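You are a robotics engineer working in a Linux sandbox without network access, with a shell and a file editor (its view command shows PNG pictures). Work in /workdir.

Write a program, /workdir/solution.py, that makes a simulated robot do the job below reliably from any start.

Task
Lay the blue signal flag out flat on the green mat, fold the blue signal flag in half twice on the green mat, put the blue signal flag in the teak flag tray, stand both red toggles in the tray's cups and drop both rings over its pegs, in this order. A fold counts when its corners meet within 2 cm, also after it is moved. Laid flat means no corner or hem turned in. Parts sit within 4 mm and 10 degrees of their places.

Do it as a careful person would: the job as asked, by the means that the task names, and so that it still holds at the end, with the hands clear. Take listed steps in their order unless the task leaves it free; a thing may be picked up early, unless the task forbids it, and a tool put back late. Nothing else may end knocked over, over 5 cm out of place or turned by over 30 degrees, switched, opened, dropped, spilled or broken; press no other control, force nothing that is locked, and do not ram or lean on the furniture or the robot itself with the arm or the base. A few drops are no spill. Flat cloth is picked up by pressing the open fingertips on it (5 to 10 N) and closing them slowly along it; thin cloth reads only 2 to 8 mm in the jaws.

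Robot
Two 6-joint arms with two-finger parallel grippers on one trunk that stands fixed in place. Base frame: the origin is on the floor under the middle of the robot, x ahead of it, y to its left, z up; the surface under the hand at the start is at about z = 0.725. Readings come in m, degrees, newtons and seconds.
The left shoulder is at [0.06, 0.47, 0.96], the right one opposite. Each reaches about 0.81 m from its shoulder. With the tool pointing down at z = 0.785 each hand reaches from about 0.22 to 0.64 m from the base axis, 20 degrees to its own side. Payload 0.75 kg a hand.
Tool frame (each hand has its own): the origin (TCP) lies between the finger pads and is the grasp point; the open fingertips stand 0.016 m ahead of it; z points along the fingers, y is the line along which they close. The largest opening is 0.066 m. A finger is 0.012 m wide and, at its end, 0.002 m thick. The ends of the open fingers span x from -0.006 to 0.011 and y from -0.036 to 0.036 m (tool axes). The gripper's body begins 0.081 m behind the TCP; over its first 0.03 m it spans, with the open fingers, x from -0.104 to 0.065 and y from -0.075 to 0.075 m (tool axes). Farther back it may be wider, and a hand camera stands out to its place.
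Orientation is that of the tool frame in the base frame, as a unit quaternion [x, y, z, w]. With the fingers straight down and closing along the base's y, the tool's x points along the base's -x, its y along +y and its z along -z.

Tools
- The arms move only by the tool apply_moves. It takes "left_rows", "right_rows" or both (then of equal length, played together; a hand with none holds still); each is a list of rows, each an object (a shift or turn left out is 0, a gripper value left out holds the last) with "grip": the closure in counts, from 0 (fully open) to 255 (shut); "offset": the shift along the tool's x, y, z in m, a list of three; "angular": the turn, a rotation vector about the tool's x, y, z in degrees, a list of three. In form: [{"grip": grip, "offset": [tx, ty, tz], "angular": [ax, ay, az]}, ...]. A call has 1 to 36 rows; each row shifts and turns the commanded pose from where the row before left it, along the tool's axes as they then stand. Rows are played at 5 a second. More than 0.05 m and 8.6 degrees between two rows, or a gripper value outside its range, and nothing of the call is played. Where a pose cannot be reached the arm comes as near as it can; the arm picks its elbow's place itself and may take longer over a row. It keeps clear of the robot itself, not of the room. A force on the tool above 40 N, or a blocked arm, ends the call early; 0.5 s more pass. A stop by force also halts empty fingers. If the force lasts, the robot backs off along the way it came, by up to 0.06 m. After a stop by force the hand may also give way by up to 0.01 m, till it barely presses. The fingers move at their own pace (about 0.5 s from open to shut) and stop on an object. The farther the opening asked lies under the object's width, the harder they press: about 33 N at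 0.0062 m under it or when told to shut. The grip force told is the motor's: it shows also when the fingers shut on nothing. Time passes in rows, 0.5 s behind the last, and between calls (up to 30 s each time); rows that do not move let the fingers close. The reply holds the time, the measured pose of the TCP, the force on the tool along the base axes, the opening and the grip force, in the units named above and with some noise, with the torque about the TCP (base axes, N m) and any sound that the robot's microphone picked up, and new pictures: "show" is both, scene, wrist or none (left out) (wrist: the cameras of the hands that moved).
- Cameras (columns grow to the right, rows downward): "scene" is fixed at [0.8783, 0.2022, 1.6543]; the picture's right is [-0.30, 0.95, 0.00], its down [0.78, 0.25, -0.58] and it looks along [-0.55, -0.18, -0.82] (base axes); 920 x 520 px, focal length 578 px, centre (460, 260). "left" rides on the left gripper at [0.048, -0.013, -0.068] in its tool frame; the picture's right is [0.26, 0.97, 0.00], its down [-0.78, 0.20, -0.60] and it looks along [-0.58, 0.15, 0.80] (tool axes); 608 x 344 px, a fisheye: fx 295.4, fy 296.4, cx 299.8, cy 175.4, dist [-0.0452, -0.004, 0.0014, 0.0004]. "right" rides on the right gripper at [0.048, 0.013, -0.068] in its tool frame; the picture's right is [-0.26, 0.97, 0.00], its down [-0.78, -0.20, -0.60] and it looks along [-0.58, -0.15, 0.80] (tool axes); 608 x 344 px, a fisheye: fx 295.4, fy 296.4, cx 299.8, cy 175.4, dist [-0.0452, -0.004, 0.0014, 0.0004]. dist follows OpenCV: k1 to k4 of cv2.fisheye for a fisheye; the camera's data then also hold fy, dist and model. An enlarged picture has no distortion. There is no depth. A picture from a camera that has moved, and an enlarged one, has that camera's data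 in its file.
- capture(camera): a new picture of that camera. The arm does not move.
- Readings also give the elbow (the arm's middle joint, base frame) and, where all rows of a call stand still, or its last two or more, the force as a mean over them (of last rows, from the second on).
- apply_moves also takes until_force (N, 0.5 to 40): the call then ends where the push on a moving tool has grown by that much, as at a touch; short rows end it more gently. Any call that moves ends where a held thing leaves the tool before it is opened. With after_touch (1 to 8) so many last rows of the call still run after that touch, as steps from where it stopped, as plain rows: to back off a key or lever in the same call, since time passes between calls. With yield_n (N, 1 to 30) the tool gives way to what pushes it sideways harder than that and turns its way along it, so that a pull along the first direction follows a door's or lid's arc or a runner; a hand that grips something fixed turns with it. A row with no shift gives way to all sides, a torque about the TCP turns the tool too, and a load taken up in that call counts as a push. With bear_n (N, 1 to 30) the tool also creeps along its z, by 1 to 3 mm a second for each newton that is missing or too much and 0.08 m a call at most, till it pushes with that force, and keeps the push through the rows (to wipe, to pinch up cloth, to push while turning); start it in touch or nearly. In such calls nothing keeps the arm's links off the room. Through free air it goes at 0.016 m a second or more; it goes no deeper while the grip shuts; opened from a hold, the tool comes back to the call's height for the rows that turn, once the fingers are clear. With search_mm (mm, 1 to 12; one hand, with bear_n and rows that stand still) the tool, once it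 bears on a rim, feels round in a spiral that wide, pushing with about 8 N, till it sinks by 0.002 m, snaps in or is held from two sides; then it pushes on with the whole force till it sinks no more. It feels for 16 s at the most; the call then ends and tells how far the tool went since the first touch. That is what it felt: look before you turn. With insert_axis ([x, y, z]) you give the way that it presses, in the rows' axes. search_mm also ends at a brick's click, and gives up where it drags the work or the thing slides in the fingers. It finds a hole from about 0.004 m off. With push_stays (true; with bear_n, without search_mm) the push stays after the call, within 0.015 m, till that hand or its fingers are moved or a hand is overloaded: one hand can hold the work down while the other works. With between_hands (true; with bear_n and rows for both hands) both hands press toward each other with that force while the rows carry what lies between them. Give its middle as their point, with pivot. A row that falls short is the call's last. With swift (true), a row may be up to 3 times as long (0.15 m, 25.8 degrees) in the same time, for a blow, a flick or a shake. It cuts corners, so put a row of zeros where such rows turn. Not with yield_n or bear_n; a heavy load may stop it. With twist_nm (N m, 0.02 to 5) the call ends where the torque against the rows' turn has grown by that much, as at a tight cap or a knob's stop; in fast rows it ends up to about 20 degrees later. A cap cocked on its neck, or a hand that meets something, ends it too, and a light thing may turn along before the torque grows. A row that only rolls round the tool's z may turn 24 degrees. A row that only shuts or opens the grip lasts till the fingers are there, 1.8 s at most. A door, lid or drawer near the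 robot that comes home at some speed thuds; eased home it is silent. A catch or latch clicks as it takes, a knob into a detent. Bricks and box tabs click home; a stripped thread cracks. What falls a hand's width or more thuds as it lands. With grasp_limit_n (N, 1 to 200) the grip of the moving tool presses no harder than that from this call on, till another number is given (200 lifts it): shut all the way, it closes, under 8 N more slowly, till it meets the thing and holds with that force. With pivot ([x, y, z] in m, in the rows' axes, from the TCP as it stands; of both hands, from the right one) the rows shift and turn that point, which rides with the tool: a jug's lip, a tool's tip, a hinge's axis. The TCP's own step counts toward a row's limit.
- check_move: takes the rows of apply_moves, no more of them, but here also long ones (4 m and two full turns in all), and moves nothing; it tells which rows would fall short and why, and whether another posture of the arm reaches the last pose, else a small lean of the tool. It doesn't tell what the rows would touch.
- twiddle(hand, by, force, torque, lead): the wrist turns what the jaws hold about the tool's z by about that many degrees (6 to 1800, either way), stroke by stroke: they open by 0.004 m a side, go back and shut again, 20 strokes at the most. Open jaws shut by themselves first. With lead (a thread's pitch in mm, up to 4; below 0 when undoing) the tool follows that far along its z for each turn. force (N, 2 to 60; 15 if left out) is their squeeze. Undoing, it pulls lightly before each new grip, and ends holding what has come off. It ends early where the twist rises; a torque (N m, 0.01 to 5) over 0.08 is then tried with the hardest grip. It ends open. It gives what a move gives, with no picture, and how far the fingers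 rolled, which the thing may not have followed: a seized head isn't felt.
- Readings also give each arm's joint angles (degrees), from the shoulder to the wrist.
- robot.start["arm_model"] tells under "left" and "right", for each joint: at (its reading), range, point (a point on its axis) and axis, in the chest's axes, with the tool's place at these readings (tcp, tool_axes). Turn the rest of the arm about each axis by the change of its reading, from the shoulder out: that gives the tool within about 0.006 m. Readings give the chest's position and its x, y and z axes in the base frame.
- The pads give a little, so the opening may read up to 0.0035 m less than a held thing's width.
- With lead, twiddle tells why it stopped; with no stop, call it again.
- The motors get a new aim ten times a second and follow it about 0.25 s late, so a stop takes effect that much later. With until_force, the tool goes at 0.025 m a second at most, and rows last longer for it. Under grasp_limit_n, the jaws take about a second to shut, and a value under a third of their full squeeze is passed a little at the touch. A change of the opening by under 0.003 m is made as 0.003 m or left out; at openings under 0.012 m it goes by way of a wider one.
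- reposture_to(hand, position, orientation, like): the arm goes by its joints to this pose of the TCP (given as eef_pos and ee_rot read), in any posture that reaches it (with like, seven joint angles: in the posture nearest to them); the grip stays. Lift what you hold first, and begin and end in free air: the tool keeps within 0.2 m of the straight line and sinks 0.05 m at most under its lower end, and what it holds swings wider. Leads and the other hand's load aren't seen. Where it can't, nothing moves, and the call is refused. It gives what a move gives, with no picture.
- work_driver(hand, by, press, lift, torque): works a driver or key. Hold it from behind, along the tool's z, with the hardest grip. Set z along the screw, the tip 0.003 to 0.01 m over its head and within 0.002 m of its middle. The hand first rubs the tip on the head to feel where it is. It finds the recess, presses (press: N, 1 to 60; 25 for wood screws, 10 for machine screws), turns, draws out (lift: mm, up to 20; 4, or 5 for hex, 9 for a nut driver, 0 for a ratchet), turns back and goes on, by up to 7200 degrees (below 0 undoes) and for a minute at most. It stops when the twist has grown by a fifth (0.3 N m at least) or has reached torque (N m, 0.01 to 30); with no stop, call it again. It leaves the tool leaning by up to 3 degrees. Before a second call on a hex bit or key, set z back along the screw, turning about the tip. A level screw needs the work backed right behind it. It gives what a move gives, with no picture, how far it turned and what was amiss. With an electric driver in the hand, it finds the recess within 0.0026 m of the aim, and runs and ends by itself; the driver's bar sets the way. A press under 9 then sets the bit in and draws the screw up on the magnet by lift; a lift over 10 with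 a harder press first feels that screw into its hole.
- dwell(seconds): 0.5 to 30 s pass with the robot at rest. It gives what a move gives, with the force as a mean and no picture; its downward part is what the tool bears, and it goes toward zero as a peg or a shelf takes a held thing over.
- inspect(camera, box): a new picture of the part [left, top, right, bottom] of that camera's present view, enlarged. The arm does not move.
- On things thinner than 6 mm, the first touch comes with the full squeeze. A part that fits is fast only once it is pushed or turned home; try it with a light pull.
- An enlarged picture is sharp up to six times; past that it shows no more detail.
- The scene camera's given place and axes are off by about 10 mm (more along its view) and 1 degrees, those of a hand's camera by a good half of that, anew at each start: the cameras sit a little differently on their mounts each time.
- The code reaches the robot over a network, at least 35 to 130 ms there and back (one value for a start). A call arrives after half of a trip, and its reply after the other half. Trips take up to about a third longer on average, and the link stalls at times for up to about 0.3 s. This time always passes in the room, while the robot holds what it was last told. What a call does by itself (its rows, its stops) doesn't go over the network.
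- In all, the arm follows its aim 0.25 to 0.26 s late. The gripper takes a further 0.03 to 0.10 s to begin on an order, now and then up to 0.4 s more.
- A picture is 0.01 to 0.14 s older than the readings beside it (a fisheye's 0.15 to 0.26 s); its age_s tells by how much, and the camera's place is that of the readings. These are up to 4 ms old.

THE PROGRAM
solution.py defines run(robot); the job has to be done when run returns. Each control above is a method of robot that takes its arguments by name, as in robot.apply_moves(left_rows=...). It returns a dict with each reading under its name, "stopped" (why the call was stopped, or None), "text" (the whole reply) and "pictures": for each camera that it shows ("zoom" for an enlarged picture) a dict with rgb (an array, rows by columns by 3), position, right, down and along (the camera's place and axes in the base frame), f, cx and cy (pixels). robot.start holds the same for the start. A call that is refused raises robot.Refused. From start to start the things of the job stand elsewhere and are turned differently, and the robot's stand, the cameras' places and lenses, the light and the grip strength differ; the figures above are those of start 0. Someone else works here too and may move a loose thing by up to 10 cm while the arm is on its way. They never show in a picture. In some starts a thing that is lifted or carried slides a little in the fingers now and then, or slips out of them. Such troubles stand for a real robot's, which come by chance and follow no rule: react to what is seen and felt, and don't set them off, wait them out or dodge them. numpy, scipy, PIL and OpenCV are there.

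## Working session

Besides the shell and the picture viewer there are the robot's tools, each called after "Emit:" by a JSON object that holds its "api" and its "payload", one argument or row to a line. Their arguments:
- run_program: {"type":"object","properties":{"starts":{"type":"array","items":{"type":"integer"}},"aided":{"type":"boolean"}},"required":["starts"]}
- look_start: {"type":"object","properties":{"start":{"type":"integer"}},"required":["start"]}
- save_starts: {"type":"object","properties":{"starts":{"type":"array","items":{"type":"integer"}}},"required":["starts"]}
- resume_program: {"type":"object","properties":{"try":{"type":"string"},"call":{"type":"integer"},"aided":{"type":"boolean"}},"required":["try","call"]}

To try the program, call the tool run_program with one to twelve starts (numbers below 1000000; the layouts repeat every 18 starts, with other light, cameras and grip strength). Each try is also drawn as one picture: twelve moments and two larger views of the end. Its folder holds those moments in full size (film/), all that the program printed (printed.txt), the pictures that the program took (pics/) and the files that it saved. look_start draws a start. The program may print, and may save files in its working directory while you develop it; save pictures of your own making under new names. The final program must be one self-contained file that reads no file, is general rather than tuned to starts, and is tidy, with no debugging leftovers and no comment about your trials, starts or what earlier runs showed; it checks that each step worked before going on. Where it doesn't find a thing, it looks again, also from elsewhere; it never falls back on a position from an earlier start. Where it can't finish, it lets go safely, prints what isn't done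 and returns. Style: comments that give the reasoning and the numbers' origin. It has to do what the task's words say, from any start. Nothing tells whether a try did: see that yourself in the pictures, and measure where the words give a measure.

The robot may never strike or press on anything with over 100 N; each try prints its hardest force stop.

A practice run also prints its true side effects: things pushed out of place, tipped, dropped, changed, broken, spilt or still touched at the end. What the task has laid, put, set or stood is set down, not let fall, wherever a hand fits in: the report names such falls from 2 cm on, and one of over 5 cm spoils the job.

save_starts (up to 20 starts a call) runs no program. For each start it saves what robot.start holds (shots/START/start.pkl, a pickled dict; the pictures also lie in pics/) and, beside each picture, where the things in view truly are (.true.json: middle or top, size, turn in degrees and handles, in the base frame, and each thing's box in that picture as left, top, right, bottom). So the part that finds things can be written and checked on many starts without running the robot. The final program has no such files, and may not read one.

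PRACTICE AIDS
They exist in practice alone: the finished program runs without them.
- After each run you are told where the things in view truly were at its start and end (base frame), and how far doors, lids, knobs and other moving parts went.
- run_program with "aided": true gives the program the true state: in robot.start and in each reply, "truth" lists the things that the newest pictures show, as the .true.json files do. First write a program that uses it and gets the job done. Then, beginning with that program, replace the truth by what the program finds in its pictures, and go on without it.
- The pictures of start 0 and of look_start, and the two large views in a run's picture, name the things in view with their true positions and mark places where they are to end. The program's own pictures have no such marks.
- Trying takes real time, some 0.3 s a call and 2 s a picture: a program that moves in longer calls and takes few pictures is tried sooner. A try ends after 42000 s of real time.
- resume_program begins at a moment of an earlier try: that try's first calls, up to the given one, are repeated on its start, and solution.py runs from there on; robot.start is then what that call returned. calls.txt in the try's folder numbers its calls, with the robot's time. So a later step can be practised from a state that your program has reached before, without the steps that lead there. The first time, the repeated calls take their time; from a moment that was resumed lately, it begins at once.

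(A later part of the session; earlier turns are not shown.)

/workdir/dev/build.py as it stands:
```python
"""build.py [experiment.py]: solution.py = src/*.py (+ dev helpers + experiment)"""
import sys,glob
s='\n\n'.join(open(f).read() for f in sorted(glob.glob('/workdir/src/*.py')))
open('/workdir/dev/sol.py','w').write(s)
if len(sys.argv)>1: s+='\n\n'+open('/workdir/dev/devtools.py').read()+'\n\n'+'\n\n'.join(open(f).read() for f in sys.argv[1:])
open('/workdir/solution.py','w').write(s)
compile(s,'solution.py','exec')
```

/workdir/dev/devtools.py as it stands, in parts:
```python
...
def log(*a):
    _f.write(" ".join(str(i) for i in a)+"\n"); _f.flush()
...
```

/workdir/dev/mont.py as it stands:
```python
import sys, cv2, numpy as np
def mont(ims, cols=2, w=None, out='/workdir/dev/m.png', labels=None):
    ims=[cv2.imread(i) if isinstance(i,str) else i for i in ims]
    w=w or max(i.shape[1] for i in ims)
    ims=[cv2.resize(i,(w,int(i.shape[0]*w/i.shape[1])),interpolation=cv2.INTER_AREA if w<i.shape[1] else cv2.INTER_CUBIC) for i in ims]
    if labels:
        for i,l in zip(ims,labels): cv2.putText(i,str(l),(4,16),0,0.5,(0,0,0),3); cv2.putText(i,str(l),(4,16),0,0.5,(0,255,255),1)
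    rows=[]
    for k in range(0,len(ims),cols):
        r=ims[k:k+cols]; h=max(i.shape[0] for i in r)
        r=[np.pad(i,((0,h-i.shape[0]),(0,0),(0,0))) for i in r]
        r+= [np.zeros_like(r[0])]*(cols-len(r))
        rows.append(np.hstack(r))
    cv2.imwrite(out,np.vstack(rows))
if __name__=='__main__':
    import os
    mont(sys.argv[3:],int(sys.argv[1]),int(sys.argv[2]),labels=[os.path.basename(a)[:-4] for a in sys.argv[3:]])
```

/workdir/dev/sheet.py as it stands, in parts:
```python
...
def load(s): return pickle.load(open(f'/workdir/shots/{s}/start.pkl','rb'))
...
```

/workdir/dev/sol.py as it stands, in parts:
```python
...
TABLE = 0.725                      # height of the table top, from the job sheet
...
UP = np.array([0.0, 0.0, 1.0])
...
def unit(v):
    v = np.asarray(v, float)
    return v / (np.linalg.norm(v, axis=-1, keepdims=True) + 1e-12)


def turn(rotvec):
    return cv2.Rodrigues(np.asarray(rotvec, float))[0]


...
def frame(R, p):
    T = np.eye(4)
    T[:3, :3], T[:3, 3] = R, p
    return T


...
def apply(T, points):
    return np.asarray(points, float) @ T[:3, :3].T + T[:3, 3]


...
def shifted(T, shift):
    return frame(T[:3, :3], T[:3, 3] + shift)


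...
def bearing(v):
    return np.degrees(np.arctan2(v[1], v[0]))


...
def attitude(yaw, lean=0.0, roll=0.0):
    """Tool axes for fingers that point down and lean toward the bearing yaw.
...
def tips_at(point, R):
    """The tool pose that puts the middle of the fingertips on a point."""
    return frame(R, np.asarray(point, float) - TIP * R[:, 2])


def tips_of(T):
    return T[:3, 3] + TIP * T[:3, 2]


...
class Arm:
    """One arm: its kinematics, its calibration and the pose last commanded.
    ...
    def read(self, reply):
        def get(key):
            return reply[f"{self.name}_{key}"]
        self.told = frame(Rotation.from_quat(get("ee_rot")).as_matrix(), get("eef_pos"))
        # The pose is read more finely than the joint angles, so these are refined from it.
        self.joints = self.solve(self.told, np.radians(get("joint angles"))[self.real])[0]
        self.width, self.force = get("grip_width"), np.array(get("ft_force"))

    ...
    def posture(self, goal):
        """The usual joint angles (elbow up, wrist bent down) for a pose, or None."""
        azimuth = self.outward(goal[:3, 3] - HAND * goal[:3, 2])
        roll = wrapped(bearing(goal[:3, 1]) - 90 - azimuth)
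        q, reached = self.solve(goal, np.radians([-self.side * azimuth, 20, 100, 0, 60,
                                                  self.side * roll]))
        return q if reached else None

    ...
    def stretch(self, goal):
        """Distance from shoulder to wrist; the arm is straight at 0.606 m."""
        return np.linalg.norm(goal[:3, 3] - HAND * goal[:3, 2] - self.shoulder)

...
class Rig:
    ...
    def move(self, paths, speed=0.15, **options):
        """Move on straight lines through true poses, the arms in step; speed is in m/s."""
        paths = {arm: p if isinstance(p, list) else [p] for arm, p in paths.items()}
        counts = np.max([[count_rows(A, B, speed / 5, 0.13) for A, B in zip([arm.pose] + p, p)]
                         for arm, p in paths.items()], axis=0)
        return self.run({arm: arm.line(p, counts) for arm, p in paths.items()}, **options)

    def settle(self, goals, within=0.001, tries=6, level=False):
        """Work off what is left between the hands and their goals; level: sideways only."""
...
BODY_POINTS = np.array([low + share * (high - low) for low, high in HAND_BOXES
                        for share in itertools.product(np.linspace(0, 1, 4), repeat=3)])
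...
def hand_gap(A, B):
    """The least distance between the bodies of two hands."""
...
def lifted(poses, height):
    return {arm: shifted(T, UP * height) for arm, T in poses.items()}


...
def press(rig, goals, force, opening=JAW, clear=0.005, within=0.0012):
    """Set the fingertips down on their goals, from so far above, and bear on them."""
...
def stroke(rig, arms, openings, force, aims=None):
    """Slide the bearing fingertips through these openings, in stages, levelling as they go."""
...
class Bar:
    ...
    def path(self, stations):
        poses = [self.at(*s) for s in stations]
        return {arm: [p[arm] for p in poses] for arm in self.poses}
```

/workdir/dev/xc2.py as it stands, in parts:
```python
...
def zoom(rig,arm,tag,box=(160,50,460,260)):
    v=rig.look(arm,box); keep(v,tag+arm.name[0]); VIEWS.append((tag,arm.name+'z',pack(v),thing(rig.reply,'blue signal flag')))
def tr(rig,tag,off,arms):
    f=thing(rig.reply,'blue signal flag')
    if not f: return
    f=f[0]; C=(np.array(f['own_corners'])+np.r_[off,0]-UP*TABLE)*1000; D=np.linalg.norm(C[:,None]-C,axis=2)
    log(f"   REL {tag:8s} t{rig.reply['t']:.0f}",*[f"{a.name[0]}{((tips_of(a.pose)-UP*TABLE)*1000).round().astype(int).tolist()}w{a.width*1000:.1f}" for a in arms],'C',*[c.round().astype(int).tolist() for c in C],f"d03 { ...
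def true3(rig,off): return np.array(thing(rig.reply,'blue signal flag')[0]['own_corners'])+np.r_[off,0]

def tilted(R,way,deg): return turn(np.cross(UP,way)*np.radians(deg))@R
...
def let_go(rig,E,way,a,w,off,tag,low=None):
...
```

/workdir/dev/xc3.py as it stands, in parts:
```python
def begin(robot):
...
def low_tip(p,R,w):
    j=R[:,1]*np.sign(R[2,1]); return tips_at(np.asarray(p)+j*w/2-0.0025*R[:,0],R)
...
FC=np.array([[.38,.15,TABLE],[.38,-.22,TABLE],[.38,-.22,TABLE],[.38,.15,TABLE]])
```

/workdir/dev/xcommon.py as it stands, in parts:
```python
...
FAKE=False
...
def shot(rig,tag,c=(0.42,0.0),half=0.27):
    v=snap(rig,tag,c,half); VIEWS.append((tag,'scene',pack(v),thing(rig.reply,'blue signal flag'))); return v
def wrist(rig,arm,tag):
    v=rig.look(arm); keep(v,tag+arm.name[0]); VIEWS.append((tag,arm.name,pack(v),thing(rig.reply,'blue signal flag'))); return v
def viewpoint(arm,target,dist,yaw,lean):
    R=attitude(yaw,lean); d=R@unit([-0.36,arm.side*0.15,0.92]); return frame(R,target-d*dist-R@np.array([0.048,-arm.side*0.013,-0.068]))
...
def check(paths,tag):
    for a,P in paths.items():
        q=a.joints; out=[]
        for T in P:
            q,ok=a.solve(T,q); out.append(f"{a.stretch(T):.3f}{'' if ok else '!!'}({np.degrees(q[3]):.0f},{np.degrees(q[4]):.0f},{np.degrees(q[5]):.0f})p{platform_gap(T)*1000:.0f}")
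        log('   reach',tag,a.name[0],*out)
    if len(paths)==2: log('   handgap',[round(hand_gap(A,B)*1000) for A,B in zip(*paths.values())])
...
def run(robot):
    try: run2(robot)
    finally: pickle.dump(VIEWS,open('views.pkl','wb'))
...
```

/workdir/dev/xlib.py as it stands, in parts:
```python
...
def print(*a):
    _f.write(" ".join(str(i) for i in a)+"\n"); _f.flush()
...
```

View /workdir/dev/m.png

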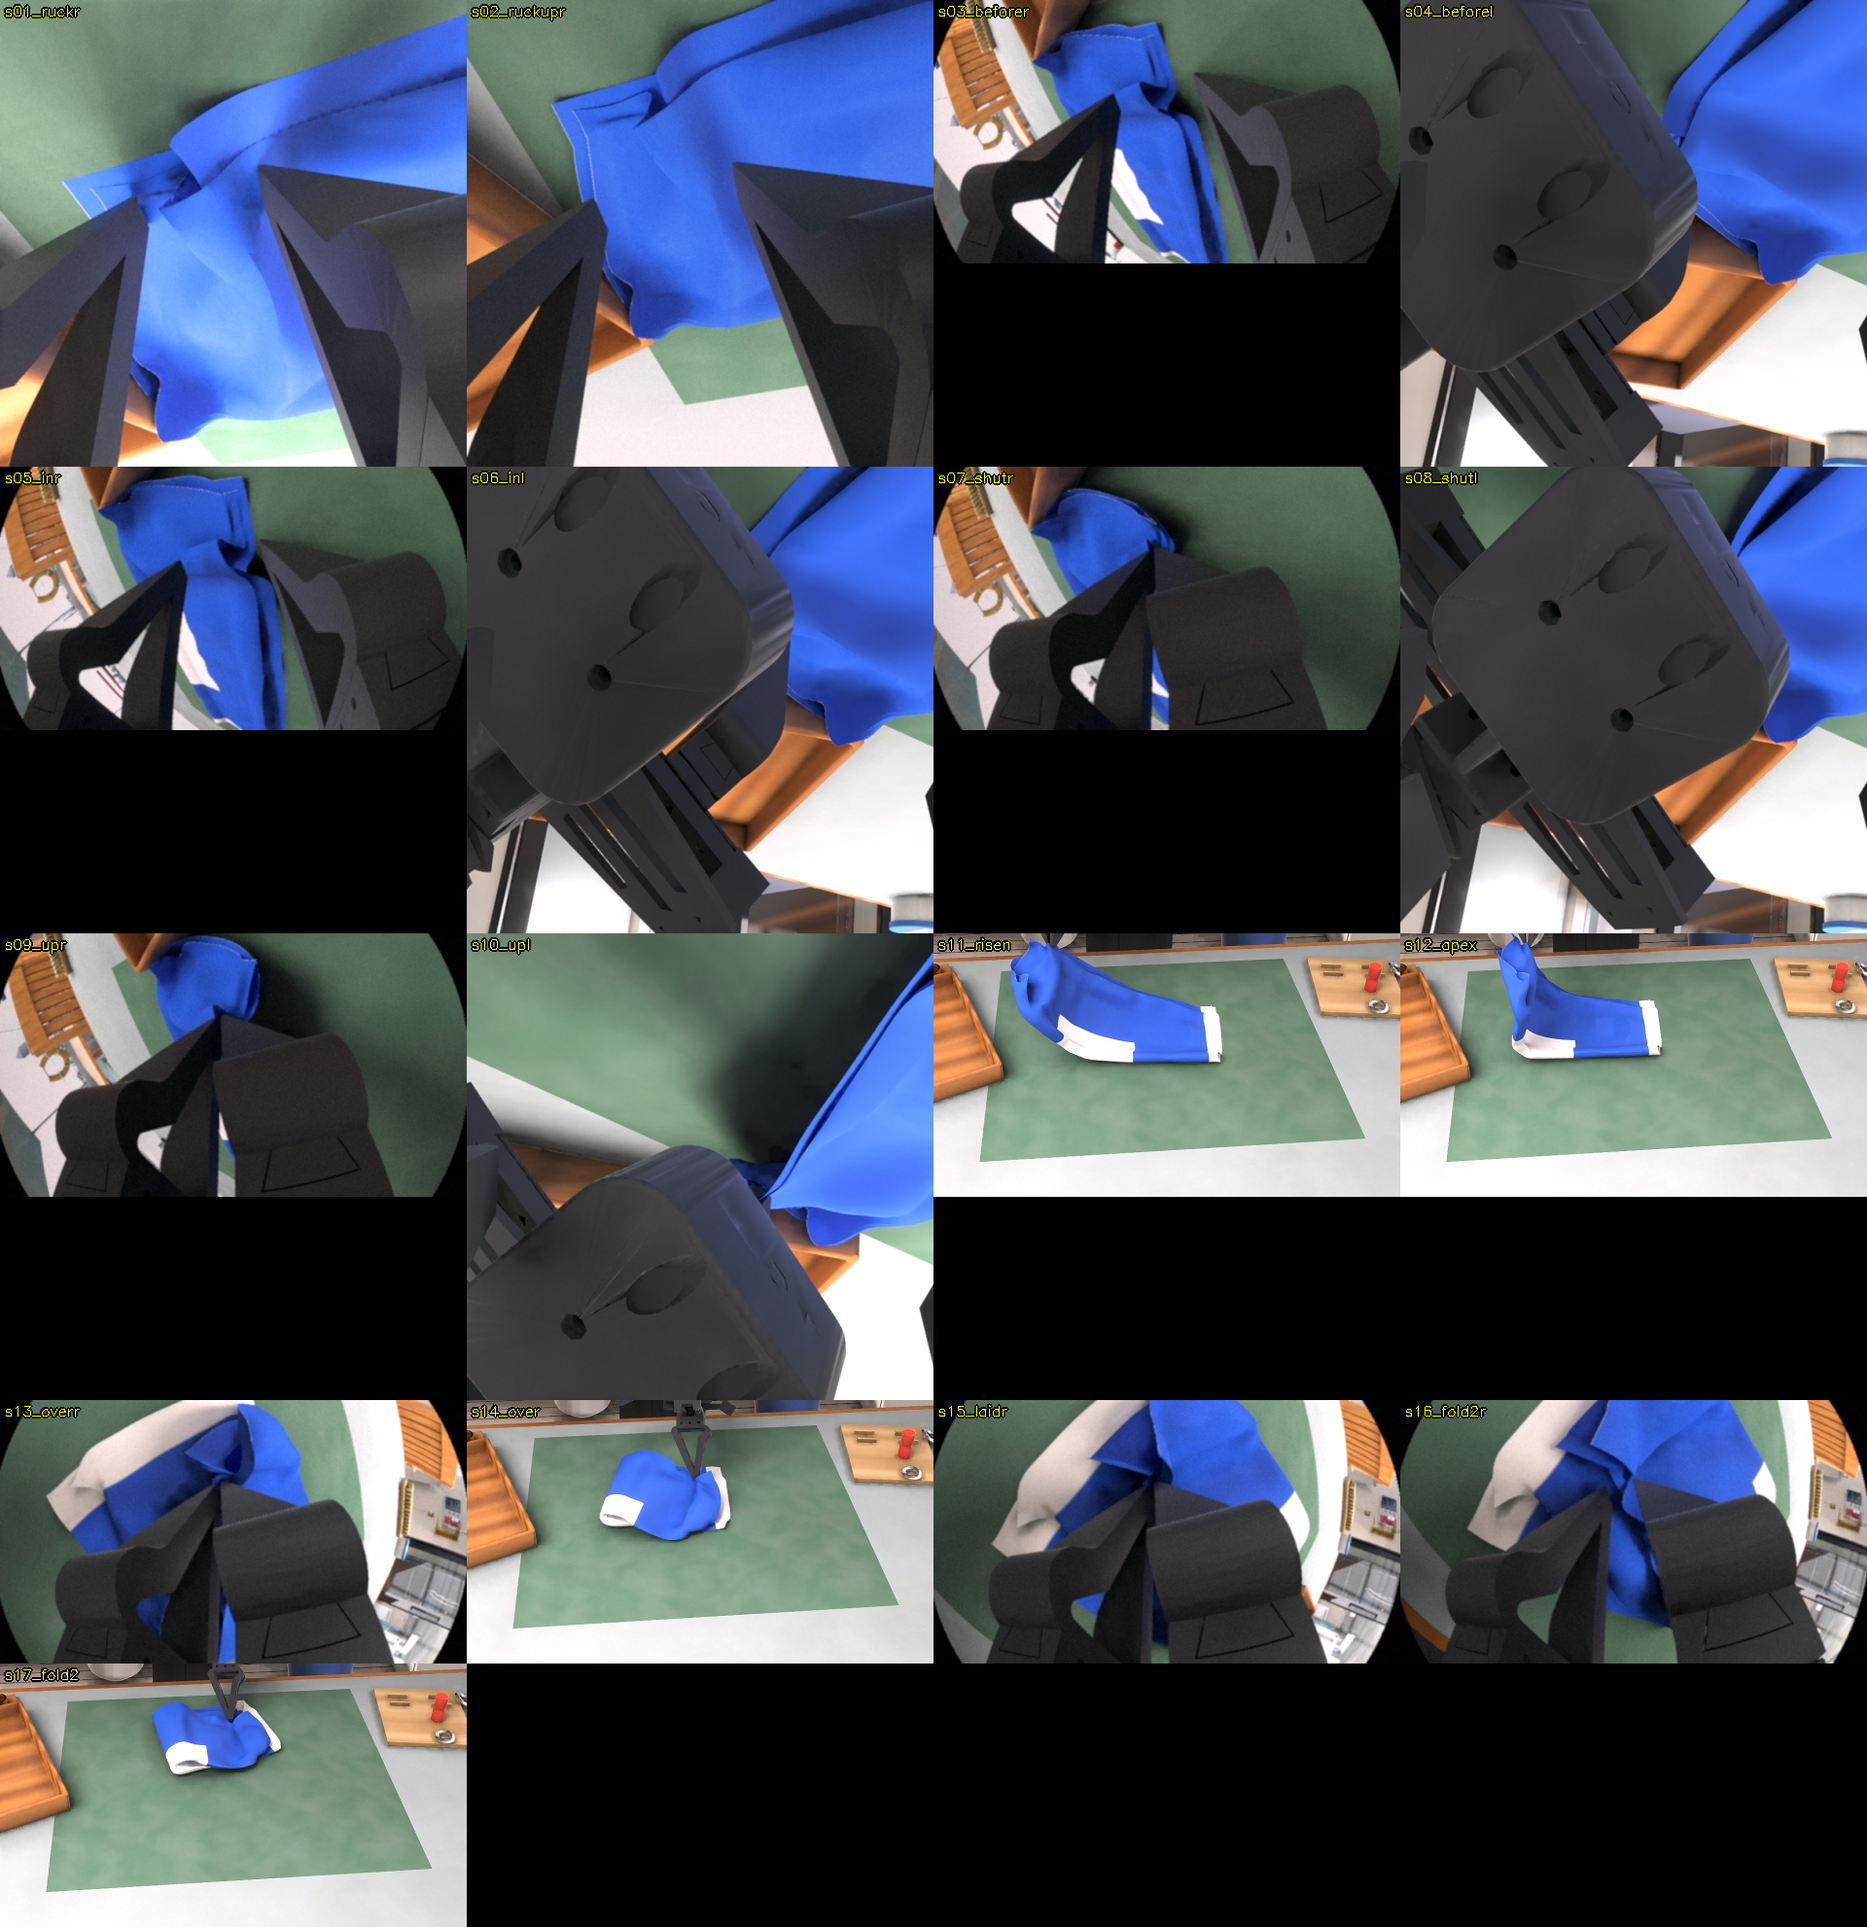

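```bash
cd /workdir; cat >> dev/xc3.py <<'EOF'
def ruck(rig,G,w0,w1,F,off,tag):
    arms=list(G); rig.move(lifted(G,0.05),0.22,jaws={a:w0 for a in arms})
    press(rig,G,F,opening=w0,clear=0.012,within=0.002)
    stroke(rig,arms,[[w0],[w0-0.008],[w1]],F); tr(rig,tag+'ruck',off,arms)
    rig.run({a:[a.joints]*2 for a in arms},push={a:-UP*1.0 for a in arms})
    rig.move({a:[shifted(a.pose,UP*0.004),shifted(a.pose,UP*0.008),shifted(a.pose,UP*0.04)] for a in arms},0.08); tr(rig,tag+'ruckup',off,arms)
def fold2(rig,off,first=0.009,w0=0.066,wr=0.044,t=30,w=0.042,deep=0.011,slide=0.015,hend=0.016,tend=20,lead=0.020,pics=True,inset=0.015):
    L,R=rig.arms
    def cs(): return true3(rig,off) if not FAKE else FC-[0.1,-0.04,0]
    def see(tag,z=False):
        tr(rig,tag,off,[R])
        if pics: zoom(rig,R,tag,(120,0,480,220)) if z else wrist(rig,R,tag)
    C=cs(); u=unit((C[0]+C[3]-C[1]-C[2])*[1,1,0]); d=np.cross(u,UP); yaw=bearing(d)
    c=u*max(C[1]@u,C[2]@u)+d*max(C[1]@d,C[2]@d)+UP*TABLE; hem=u*(C[1]@u-c@u)
    rig.move({L:frame(attitude(-75,25),[0.33,0.36,0.90]),R:shifted(R.pose,UP*0.03)},0.22)
    ruck(rig,{R:tips_at(c+d*(first+w0/2)+u*inset,attitude(yaw+90,10))},w0,wr,8,off,'2'); see('2ruck',True)
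    mid=c+d*(first+w0/2)+hem; R0=tilted(attitude(yaw,0),u,-t)
    A=low_tip(mid-u*0.012+UP*0.04,R0,w); B=low_tip(mid-u*0.012+UP*0.005,R0,w); D=low_tip(mid+u*deep+UP*0.005,R0,w)
    check({R:[A,B,D]},'insert')
    rig.move({R:[shifted(R.pose,UP*0.02),A]},0.2,jaws={R:w}); rig.move({R:B},0.08); rig.settle({R:B},0.001,3); see('2before',True)
    rig.move({R:D},0.04); see('2in',True)
    if slide: rig.move({R:shifted(D,-d*slide+u*0.002)},0.04); see('2slid',True)
    E=low_tip(mid-d*slide+u*(deep+0.004)+UP*0.005,R0,0)
    rig.move({R:E},0.02,jaws={R:0},rest=2); see('2shut',True)
    rig.move({R:shifted(E,UP*0.04+u*0.008)},0.06); see('2up',True)
    if not FAKE and cs()[[1,2],2].min()<TABLE+0.02: return
    p0=tips_of(E); al=first+w0/2-slide; r=0.180-0.018; yo=0.02; Xp=p0[0]
    def P(y,h,tl,lean=10): return tips_at([Xp,y,TABLE+h],tilted(attitude(0,lean),Y,tl))
    def low(): C=cs(); return (C[0]+C[3])/2
    rig.move({R:[P(p0[1]+0.01,0.09,-20),P(-0.185,r+0.015,-10)]},0.1)
    rig.move({R:P(-0.185-np.clip(low()[1]-yo,0,0.10),r+0.015,-10)},0.1); see('2drag')
    yl=low()[1] if not FAKE else yo; yf=yl-0.177; Xp=low()[0]+al
    def arc2(deg): b=np.radians(deg); q=r*(1-0.13*np.sin(2*b)); return P(yf+q*np.sin(b),q*np.cos(b)+0.012,tend*min(1,deg/50))
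    Pa={R:[arc2(a) for a in (0,25,50,70)]}; check(Pa,'arc2'); rig.move(Pa,0.1); see('2at70')
    if not FAKE: C=cs(); Xp=low()[0]+np.clip(tips_of(R.pose)[0]-(C[1,0]+C[2,0])/2,al-0.01,al+0.015); yl=low()[1]
    E={R:P(yl-lead,hend,tend)}; check({R:[E[R]]},'end2')
    rig.move(E,0.05); rig.settle(E,0.002,1); see('2laid',True)
    let_go(rig,E,Y,0.022,0.012,off,'2',low=min(hend,0.016))
    rig.move({R:viewpoint(R,low(),0.15,0,0)},0.2); wrist(rig,R,'2see'); shot(rig,'2see'); tr(rig,'FOLD2',off,[R])
EOF
cat > dev/x18.py <<'EOF'
def run2(robot):
    rig,mat,off=begin(robot); L,R=rig.arms; tr(rig,'begin',off,[L,R])
    fold2(rig,off)
EOF
python3 dev/build.py dev/xcommon.py dev/xc2.py dev/xc3.py dev/x18.py && python3 dev/fake.py 126; grep -E "reach|gap" /tmp/fake_start126/log.txt
```

```text
t 36.09999999999998
   reach insert r 0.325(62,27,-20)p81 0.326(74,25,-33)p81 0.340(72,24,-27)p81
   reach arc2 r 0.406(-10,58,61)p134 0.477(-14,71,67)p98 0.541(-17,85,69)p51 0.566(-17,87,70)p46
   reach end2 r 0.582(-16,87,70)p46
   reach sweep r 0.557(-12,68,72)p46
```

Emit:
{"api": "resume_program", "payload": {
  "try": "021_start126",
  "call": 55,
  "aided": true
}}

```text
start 126: the program ran to its end; ended at 91 s after 27 calls; force stops 0; side effects: signal flag is still touched; picture: runs/023_start126/film.png
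truly, at the start (base frame, m): blue signal flag middle [0.416, 0.02, 0.732], its own corners [[0.277, 0.141, 0.725], [0.268, -0.113, 0.736], [0.568, -0.105, 0.725], [0.572, 0.09, 0.727]], 63% lying open; green mat top [0.415, 0.005, 0.725], turned -90.0 degrees; teak flag tray inside top [0.408, -0.359, 0.731], turned -66.0 degrees; teak flag tray middle [0.385, -0.369, 0.741], turned -66.0 degrees; flag toggle middle [0.268, 0.445, 0.747], turned 27.0 degrees; halyard ring middle [0.282, 0.4, 0.735], turned -65.0 degrees; flag toggle middle [0.329, 0.341, 0.756], turned -42.0 degrees; halyard ring middle [0.374, 0.336, 0.737], turned -177.0 degrees; toggle board middle [0.314, 0.325, 0.733], turned -98.0 degrees
truly, at the end (base frame, m): blue signal flag middle [0.329, 0.002, 0.732], its own corners [[0.286, 0.19, 0.725], [0.259, -0.181, 0.729], [0.295, -0.153, 0.785], [0.289, 0.183, 0.732]], 45% lying open; green mat top [0.415, 0.005, 0.725], turned -90.0 degrees; teak flag tray inside top [0.408, -0.359, 0.731], turned -66.0 degrees; teak flag tray middle [0.385, -0.369, 0.741], turned -66.0 degrees; flag toggle middle [0.268, 0.445, 0.747], turned 27.0 degrees; halyard ring middle [0.282, 0.4, 0.735], turned -65.0 degrees; flag toggle middle [0.329, 0.341, 0.756], turned -42.0 degrees; halyard ring middle [0.374, 0.336, 0.737], turned -177.0 degrees; toggle board middle [0.314, 0.325, 0.733], turned -98.0 degrees
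```

```bash
cd /workdir; cat > dev/show.sh <<'EOF'
d=${1:-$(ls -d /workdir/runs/* | tail -1)}; grep -E "REL|mode" $d/log.txt | sed 's/   REL //; s/, /,/g' | cut -c1-200; tail -5 $d/printed.txt; cd $d; python3 /workdir/dev/mont.py ${2:-4} ${3:-440} s*.jpg
EOF
bash dev/show.sh
```

```text
begin    t62 l[298,181,31]w24.8 r[296,-157,36]w20.8 C [286,198,0] [280,-176,2] [285,-170,2] [289,191,7] d03 10 d12 8 MAX 374 open 0.45 top 0.741 
2ruck    t74 r[327,-155,1]w44.8 C [286,195,0] [291,-175,0] [296,-169,0] [289,188,7] d03 10 d12 8 MAX 370 open 0.44 top 0.746 
2ruckup  t77 r[324,-158,36]w44.8 C [287,195,0] [281,-177,3] [287,-173,3] [290,188,7] d03 10 d12 7 MAX 372 open 0.45 top 0.742 
2ruck    t77 r[324,-158,36]w44.8 C [287,195,0] [281,-177,3] [287,-173,3] [290,188,7] d03 10 d12 7 MAX 372 open 0.45 top 0.742 
2before  t85 r[331,-170,15]w42.0 C [287,195,0] [281,-177,3] [287,-173,3] [290,188,7] d03 10 d12 7 MAX 372 open 0.45 top 0.742 
2in      t86 r[332,-149,16]w42.0 C [287,195,0] [280,-177,4] [290,-172,6] [290,188,7] d03 10 d12 11 MAX 372 open 0.45 top 0.741 
2slid    t88 r[315,-145,14]w42.0 C [288,196,0] [273,-173,4] [283,-169,6] [291,189,7] d03 10 d12 11 MAX 369 open 0.46 top 0.742 
2shut    t90 r[313,-161,6]w0.8 C [290,193,0] [266,-178,6] [298,-159,21] [293,186,7] d03 10 d12 40 MAX 372 open 0.45 top 0.749 
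2up      t91 r[313,-153,44]w0.8 C [290,192,0] [263,-179,4] [299,-150,60] [293,185,7] d03 10 d12 73 MAX 372 open 0.45 top 0.786 
```

View /workdir/dev/m.png

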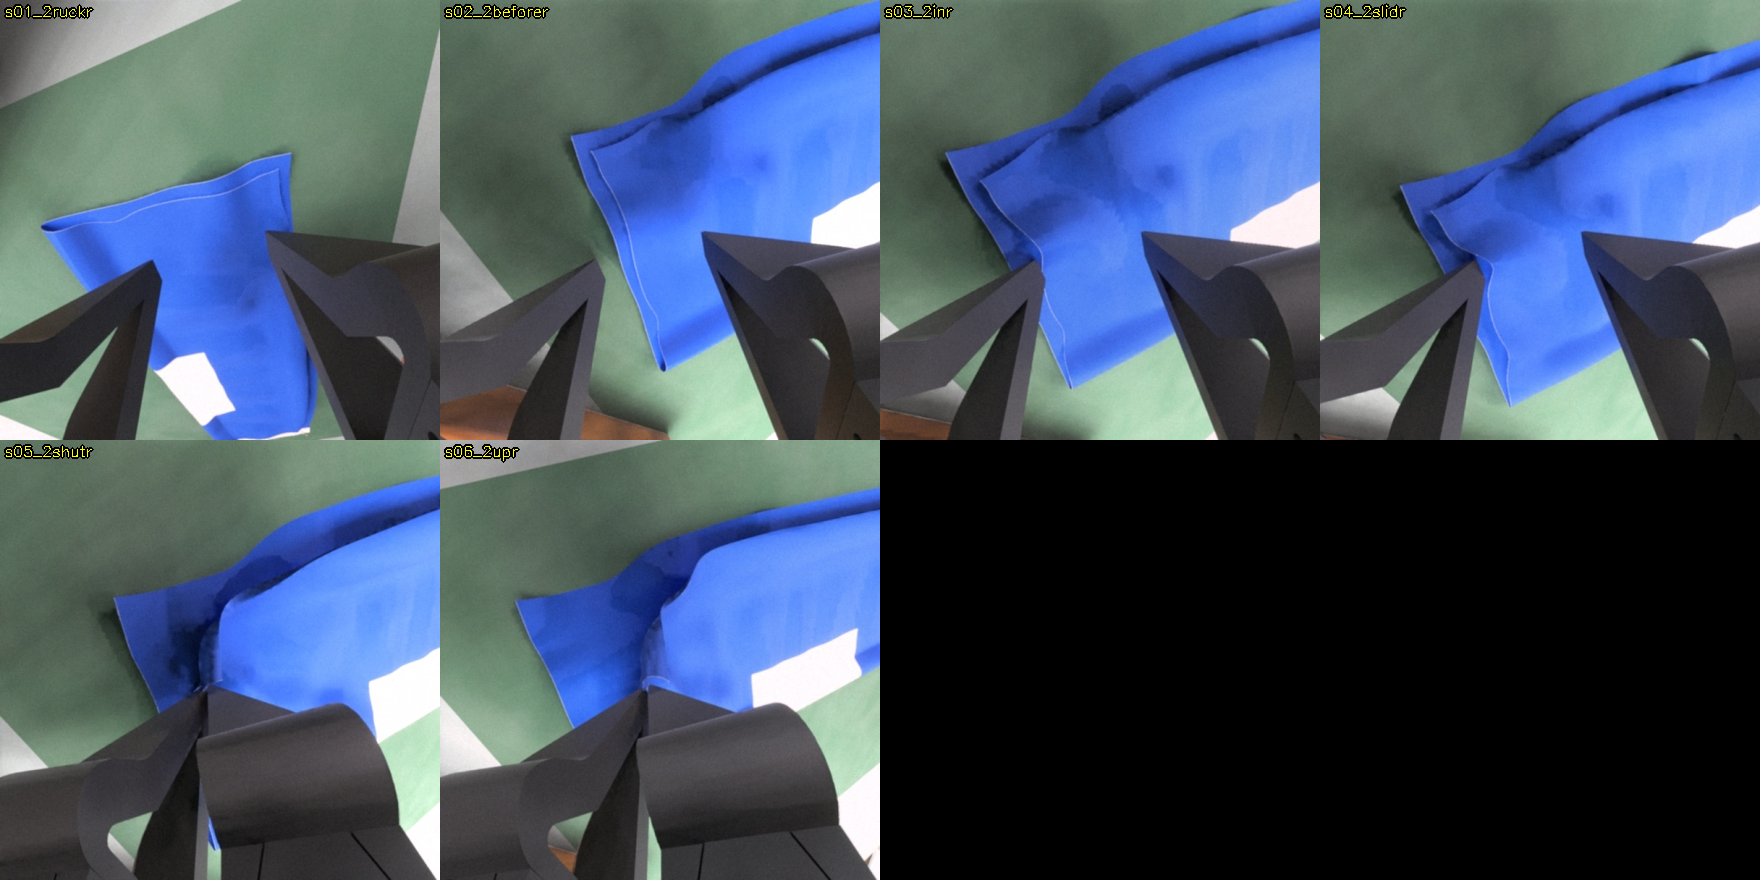

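```bash
cd /workdir; sed -i 's/fold2(rig,off)/fold2(rig,off,first=0.032,wr=0.026,slide=0.042)/' dev/x18.py; sed -i 's/stroke(rig,arms,\[\[w0\],\[w0-0.008\],\[w1\]\],F)/stroke(rig,arms,[[w0],[w0-0.008],[(w0+w1)\/2-0.004,w1]],F)/' dev/xc3.py; python3 dev/build.py dev/xcommon.py dev/xc2.py dev/xc3.py dev/x18.py
```

```text
(no output)
```

Emit:
{"api": "resume_program", "payload": {
  "try": "021_start126",
  "call": 55,
  "aided": true
}}

```text
start 126: the program ran to its end; ended at 92 s after 27 calls; force stops 0; side effects: signal flag is still touched; picture: runs/024_start126/film.png
truly, at the start (base frame, m): blue signal flag middle [0.416, 0.02, 0.732], its own corners [[0.277, 0.141, 0.725], [0.268, -0.113, 0.736], [0.568, -0.105, 0.725], [0.572, 0.09, 0.727]], 63% lying open; green mat top [0.415, 0.005, 0.725], turned -90.0 degrees; teak flag tray inside top [0.408, -0.359, 0.731], turned -66.0 degrees; teak flag tray middle [0.385, -0.369, 0.741], turned -66.0 degrees; flag toggle middle [0.268, 0.445, 0.747], turned 27.0 degrees; halyard ring middle [0.282, 0.4, 0.735], turned -65.0 degrees; flag toggle middle [0.329, 0.341, 0.756], turned -42.0 degrees; halyard ring middle [0.374, 0.336, 0.737], turned -177.0 degrees; toggle board middle [0.314, 0.325, 0.733], turned -98.0 degrees
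truly, at the end (base frame, m): blue signal flag middle [0.329, 0.001, 0.734], its own corners [[0.291, 0.191, 0.725], [0.256, -0.176, 0.736], [0.274, -0.169, 0.78], [0.293, 0.182, 0.733]], 44% lying open; green mat top [0.415, 0.005, 0.725], turned -90.0 degrees; teak flag tray inside top [0.408, -0.359, 0.731], turned -66.0 degrees; teak flag tray middle [0.385, -0.369, 0.741], turned -66.0 degrees; flag toggle middle [0.268, 0.445, 0.747], turned 27.0 degrees; halyard ring middle [0.282, 0.4, 0.735], turned -65.0 degrees; flag toggle middle [0.329, 0.341, 0.756], turned -42.0 degrees; halyard ring middle [0.374, 0.336, 0.737], turned -177.0 degrees; toggle board middle [0.314, 0.325, 0.733], turned -98.0 degrees
```

```bash
cd /workdir; bash dev/show.sh
```

```text
begin    t62 l[298,181,31]w24.8 r[296,-157,36]w20.8 C [286,198,0] [280,-176,2] [285,-170,2] [289,191,7] d03 10 d12 8 MAX 374 open 0.45 top 0.741 
2ruck    t74 r[352,-155,2]w24.4 C [283,189,0] [306,-182,2] [311,-178,1] [286,181,7] d03 11 d12 6 MAX 372 open 0.43 top 0.751 
2ruckup  t77 r[349,-157,38]w27.2 C [284,189,0] [290,-183,1] [296,-180,2] [287,181,7] d03 11 d12 7 MAX 372 open 0.44 top 0.742 
2ruck    t77 r[349,-157,38]w27.2 C [284,189,0] [290,-183,1] [296,-180,2] [287,181,7] d03 11 d12 7 MAX 372 open 0.44 top 0.742 
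2before  t84 r[352,-171,15]w42.4 C [284,189,0] [290,-183,1] [296,-180,1] [287,181,7] d03 11 d12 7 MAX 372 open 0.44 top 0.742 
2in      t86 r[355,-148,14]w42.4 C [284,190,0] [299,-181,2] [303,-178,4] [287,183,7] d03 10 d12 5 MAX 371 open 0.44 top 0.745 
2slid    t88 r[310,-147,12]w42.4 C [295,200,0] [261,-170,0] [265,-167,1] [297,193,7] d03 10 d12 5 MAX 372 open 0.44 top 0.742 
2shut    t90 r[309,-158,8]w1.6 C [295,197,0] [263,-172,11] [274,-170,8] [297,189,7] d03 11 d12 12 MAX 371 open 0.44 top 0.742 
2up      t92 r[311,-154,46]w1.6 C [295,193,0] [260,-174,11] [278,-167,55] [297,184,8] d03 12 d12 48 MAX 369 open 0.44 top 0.781 
```

View /workdir/dev/m.png

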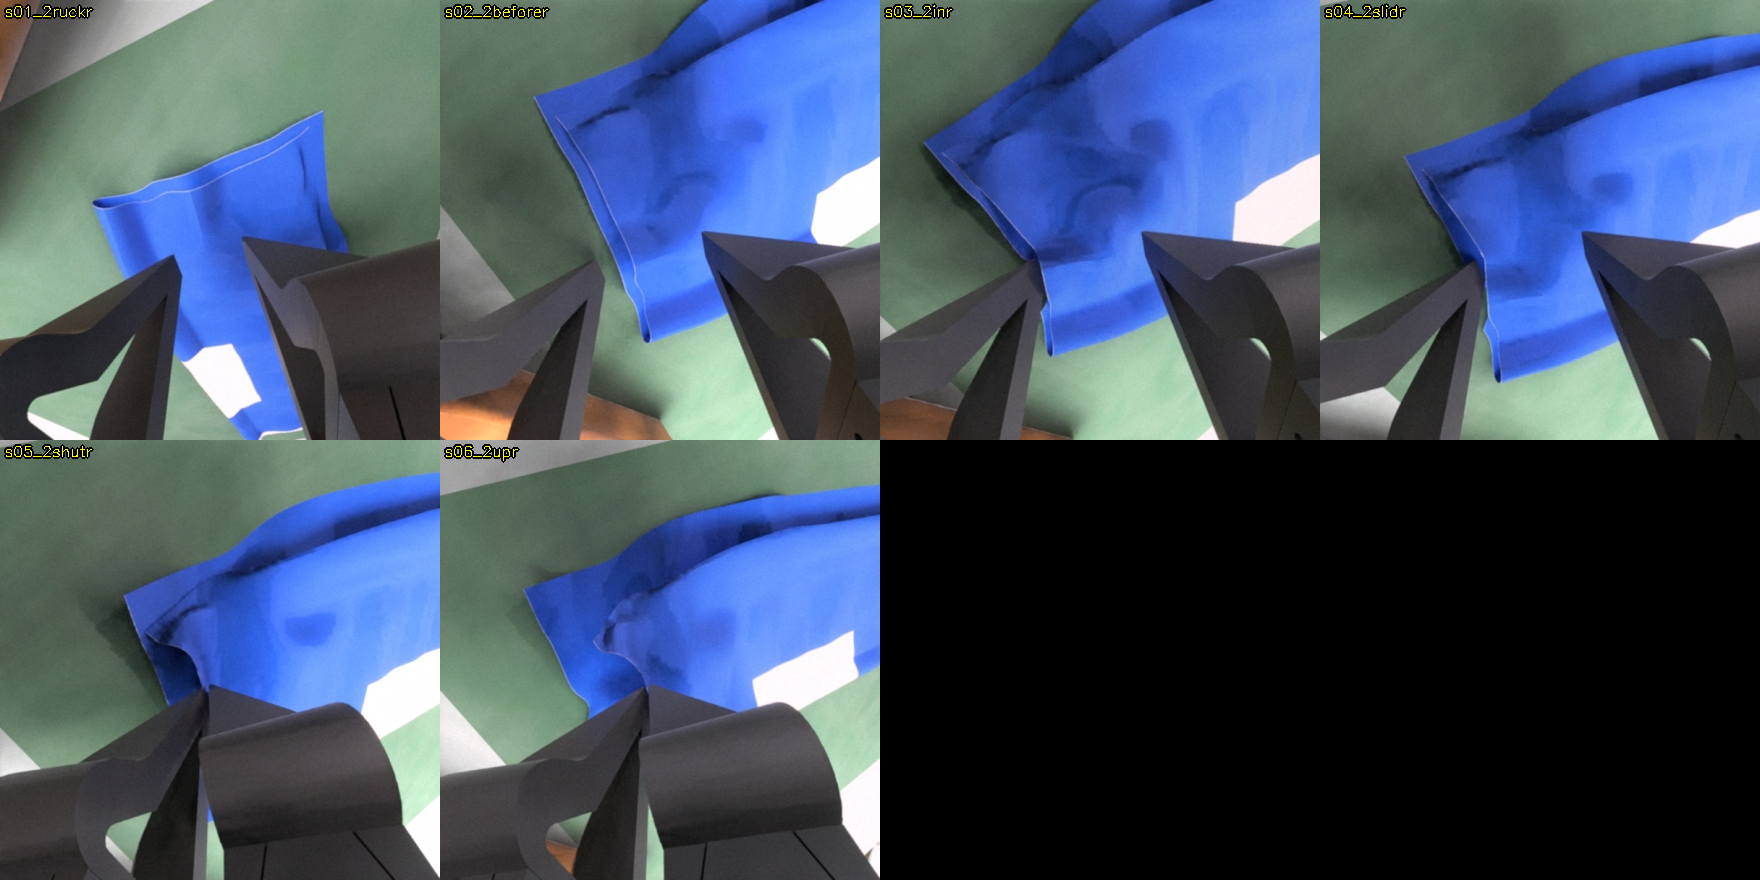

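```bash
cd /workdir; cat > /tmp/q.py <<'EOF'
import sys,pickle; sys.path.insert(0,'/workdir/dev')
from sol import *
s=pickle.load(open('/workdir/shots/0/start.pkl','rb')); L=Arm('left',s); R=Arm('right',s)
Y=np.array([0,1.,0])
def tilted(R,way,deg): return turn(np.cross(UP,way)*np.radians(deg))@R
def low_tip(p,R,w):
    j=R[:,1]*np.sign(R[2,1]); return tips_at(np.asarray(p)+j*w/2-0.0025*R[:,0],R)
p=np.array([0.315,-0.176,TABLE])
for t,w in ((30,0.042),(35,0.034),(40,0.03)):
  D=low_tip(p+Y*0.011+UP*0.005,tilted(attitude(0,0),Y,-t),w)
  for yaw,lean in ((-90,25),(-90,30),(-90,35),(90,-30),(90,-40)):
    o=[]
    for inset in (0.03,0.045,0.06,0.075,0.09):
        T=tips_at(p+Y*inset,attitude(yaw,lean)); o.append(round(hand_gap(T,D)*1000))
    q=L.posture(T); b=apply(T,BODY_POINTS)
    print(t,w,yaw,lean,o,'stretch',round(L.stretch(T),3),None if q is None else np.degrees(q).round(),'lowest',((b[:,2].min()-TABLE)*1000).round())
EOF
python3 /tmp/q.py
```

```text
30 0.042 -90 25 [0, 0, 0, 0, 0] stretch 0.531 [ 61.  55.  69.  20.  36. -43.] lowest 48.0
30 0.042 -90 30 [0, 0, 0, 0, 9] stretch 0.518 [ 60.  53.  74.  30.  30. -53.] lowest 40.0
30 0.042 -90 35 [0, 0, 0, 9, 22] stretch 0.505 [ 59.  52.  78.  44.  25. -67.] lowest 31.0
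30 0.042 90 -30 [0, 2, 11, 24, 37] stretch 0.518 [ 60.  53.  74.  30.  30. 127.] lowest 40.0
30 0.042 90 -40 [7, 18, 29, 41, 53] stretch 0.494 [59. 52. 82. 63. 22. 94.] lowest 14.0
35 0.034 -90 25 [0, 0, 0, 0, 9] stretch 0.531 [ 61.  55.  69.  20.  36. -43.] lowest 48.0
35 0.034 -90 30 [0, 0, 0, 10, 22] stretch 0.518 [ 60.  53.  74.  30.  30. -53.] lowest 40.0
35 0.034 -90 35 [0, 0, 10, 22, 35] stretch 0.505 [ 59.  52.  78.  44.  25. -67.] lowest 31.0
35 0.034 90 -30 [1, 11, 24, 37, 50] stretch 0.518 [ 60.  53.  74.  30.  30. 127.] lowest 40.0
35 0.034 90 -40 [18, 29, 41, 52, 66] stretch 0.494 [59. 52. 82. 63. 22. 94.] lowest 14.0
40 0.03 -90 25 [0, 0, 0, 8, 20] stretch 0.531 [ 61.  55.  69.  20.  36. -43.] lowest 48.0
40 0.03 -90 30 [0, 0, 9, 21, 32] stretch 0.518 [ 60.  53.  74.  30.  30. -53.] lowest 40.0
40 0.03 -90 35 [0, 10, 21, 33, 45] stretch 0.505 [ 59.  52.  78.  44.  25. -67.] lowest 31.0
40 0.03 90 -30 [9, 22, 35, 48, 61] stretch 0.518 [ 60.  53.  74.  30.  30. 127.] lowest 40.0
40 0.03 90 -40 [28, 39, 51, 64, 77] stretch 0.494 [59. 52. 82. 63. 22. 94.] lowest 14.0
```

```bash
cd /workdir; python3 - <<'EOF'
s=open('dev/xc3.py').read()
a=s.index("    rig.move({L:frame(attitude(-75,25),[0.33,0.36,0.90]),R:shifted(R.pose,UP*0.03)},0.22)")
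b=s.index("    if not FAKE and cs()[[1,2],2].min()")
new='''    mid=c+d*(first+w0/2)+hem; R0=tilted(attitude(yaw,0),u,-t)
    A=low_tip(mid-u*0.03+UP*0.04,R0,w); B=low_tip(mid-u*0.012+UP*0.005,R0,w); D=low_tip(mid+u*deep+UP*0.005,R0,w)
    G={L:tips_at(c+d*(first+w0/2)+u*inset,attitude(yaw+90,-36))}
    check({R:[A,B,D],L:[G[L]]*3},'insert')
    rig.move({L:[shifted(L.pose,UP*0.05),tips_at(tips_of(G[L])+u*0.2+UP*0.12,attitude(yaw,0))],R:[shifted(R.pose,UP*0.05),shifted(A,UP*0.03)]},0.22,jaws={L:w0,R:w})
    rig.move({L:shifted(G[L],UP*0.05+u*0.02),R:A},0.22)
    press(rig,G,8,opening=w0,clear=0.012,within=0.002)
    stroke(rig,[L],[[w0],[w0-0.008],[wr]],8); tr(rig,'2ruck',off,[L,R])
    if pics: zoom(rig,L,'2ruck',(120,0,480,220))
    rig.move({R:B},0.08); rig.settle({R:B},0.001,3); see('2before',True)
    rig.move({R:D},0.04); see('2in',True)
    E=low_tip(mid+u*(deep+0.004)+UP*0.005,R0,0)
    rig.move({R:E},0.02,jaws={R:0},rest=2); see('2shut',True)
    rig.run({L:[L.joints]*2},push={L:-UP*1.0}); rig.move({L:[shifted(L.pose,UP*0.006),shifted(L.pose,UP*0.03+u*0.02),shifted(L.pose,UP*0.12+u*0.2)]},0.2)
    rig.move({R:shifted(E,UP*0.04+u*0.008),L:shifted(L.pose,u*0.18)},0.2); see('2up',True)
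'''
s=s[:a]+new+s[b:]
open('dev/xc3.py','w').write(s)
EOF
sed -i 's/fold2(rig,off,.*/fold2(rig,off,first=0.008,w0=0.056,wr=0.036,t=35,w=0.036,slide=0,inset=0.038,deep=0.012)/' dev/x18.py; python3 dev/build.py dev/xcommon.py dev/xc2.py dev/xc3.py dev/x18.py && python3 dev/fake.py 126; grep -E "reach|gap" /tmp/fake_start126/log.txt
```

```text
t 32.29999999999996
   reach insert r 0.300(77,31,-39)p75 0.312(88,29,-49)p75 0.325(87,27,-45)p75
   reach insert l 0.552(33,30,128)p60 0.552(33,30,128)p60 0.552(33,30,128)p60
   handgap [70, 35, 15]
   reach arc2 r 0.411(-10,58,60)p134 0.481(-14,71,66)p98 0.544(-17,85,68)p58 0.570(-17,88,69)p55
   reach end2 r 0.586(-17,88,69)p55
   reach sweep r 0.560(-12,69,71)p55
```

Emit:
{"api": "resume_program", "payload": {
  "try": "021_start126",
  "call": 55,
  "aided": true
}}

```text
start 126: the program ran to its end; ended at 94 s after 26 calls; force stops 0; side effects: signal flag is still touched; picture: runs/025_start126/film.png
truly, at the start (base frame, m): blue signal flag middle [0.416, 0.02, 0.732], its own corners [[0.277, 0.141, 0.725], [0.268, -0.113, 0.736], [0.568, -0.105, 0.725], [0.572, 0.09, 0.727]], 63% lying open; green mat top [0.415, 0.005, 0.725], turned -90.0 degrees; teak flag tray inside top [0.408, -0.359, 0.731], turned -66.0 degrees; teak flag tray middle [0.385, -0.369, 0.741], turned -66.0 degrees; flag toggle middle [0.268, 0.445, 0.747], turned 27.0 degrees; halyard ring middle [0.282, 0.4, 0.735], turned -65.0 degrees; flag toggle middle [0.329, 0.341, 0.756], turned -42.0 degrees; halyard ring middle [0.374, 0.336, 0.737], turned -177.0 degrees; toggle board middle [0.314, 0.325, 0.733], turned -98.0 degrees
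truly, at the end (base frame, m): blue signal flag middle [0.337, 0.002, 0.733], its own corners [[0.283, 0.188, 0.725], [0.287, -0.18, 0.734], [0.287, -0.169, 0.766], [0.285, 0.179, 0.733]], 43% lying open; green mat top [0.415, 0.005, 0.725], turned -90.0 degrees; teak flag tray inside top [0.408, -0.359, 0.731], turned -66.0 degrees; teak flag tray middle [0.385, -0.369, 0.741], turned -66.0 degrees; flag toggle middle [0.268, 0.445, 0.747], turned 27.0 degrees; halyard ring middle [0.282, 0.4, 0.735], turned -65.0 degrees; flag toggle middle [0.329, 0.341, 0.756], turned -42.0 degrees; halyard ring middle [0.374, 0.336, 0.737], turned -177.0 degrees; toggle board middle [0.314, 0.325, 0.733], turned -98.0 degrees
```

```bash
cd /workdir; bash dev/show.sh
```

```text
begin    t62 l[298,181,31]w24.8 r[296,-157,36]w20.8 C [286,198,0] [280,-176,2] [285,-170,2] [289,191,7] d03 10 d12 8 MAX 374 open 0.45 top 0.741 
2ruck    t81 l[323,-135,2]w34.4 r[327,-190,56]w35.6 C [286,197,0] [296,-173,4] [291,-166,3] [289,190,7] d03 10 d12 9 MAX 370 open 0.43 top 0.745 
2before  t84 r[324,-173,15]w35.6 C [286,197,0] [296,-173,4] [291,-166,2] [289,190,7] d03 10 d12 9 MAX 370 open 0.43 top 0.745 
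2in      t86 r[324,-150,15]w35.6 C [286,197,0] [296,-172,5] [291,-166,2] [289,190,7] d03 10 d12 8 MAX 369 open 0.43 top 0.745 
2shut    t88 r[322,-157,6]w1.6 C [286,194,0] [295,-172,6] [288,-165,1] [288,186,7] d03 11 d12 11 MAX 366 open 0.43 top 0.747 
2up      t93 r[323,-156,43]w1.6 C [287,190,0] [291,-178,9] [291,-167,41] [289,181,8] d03 12 d12 34 MAX 368 open 0.43 top 0.78 
```

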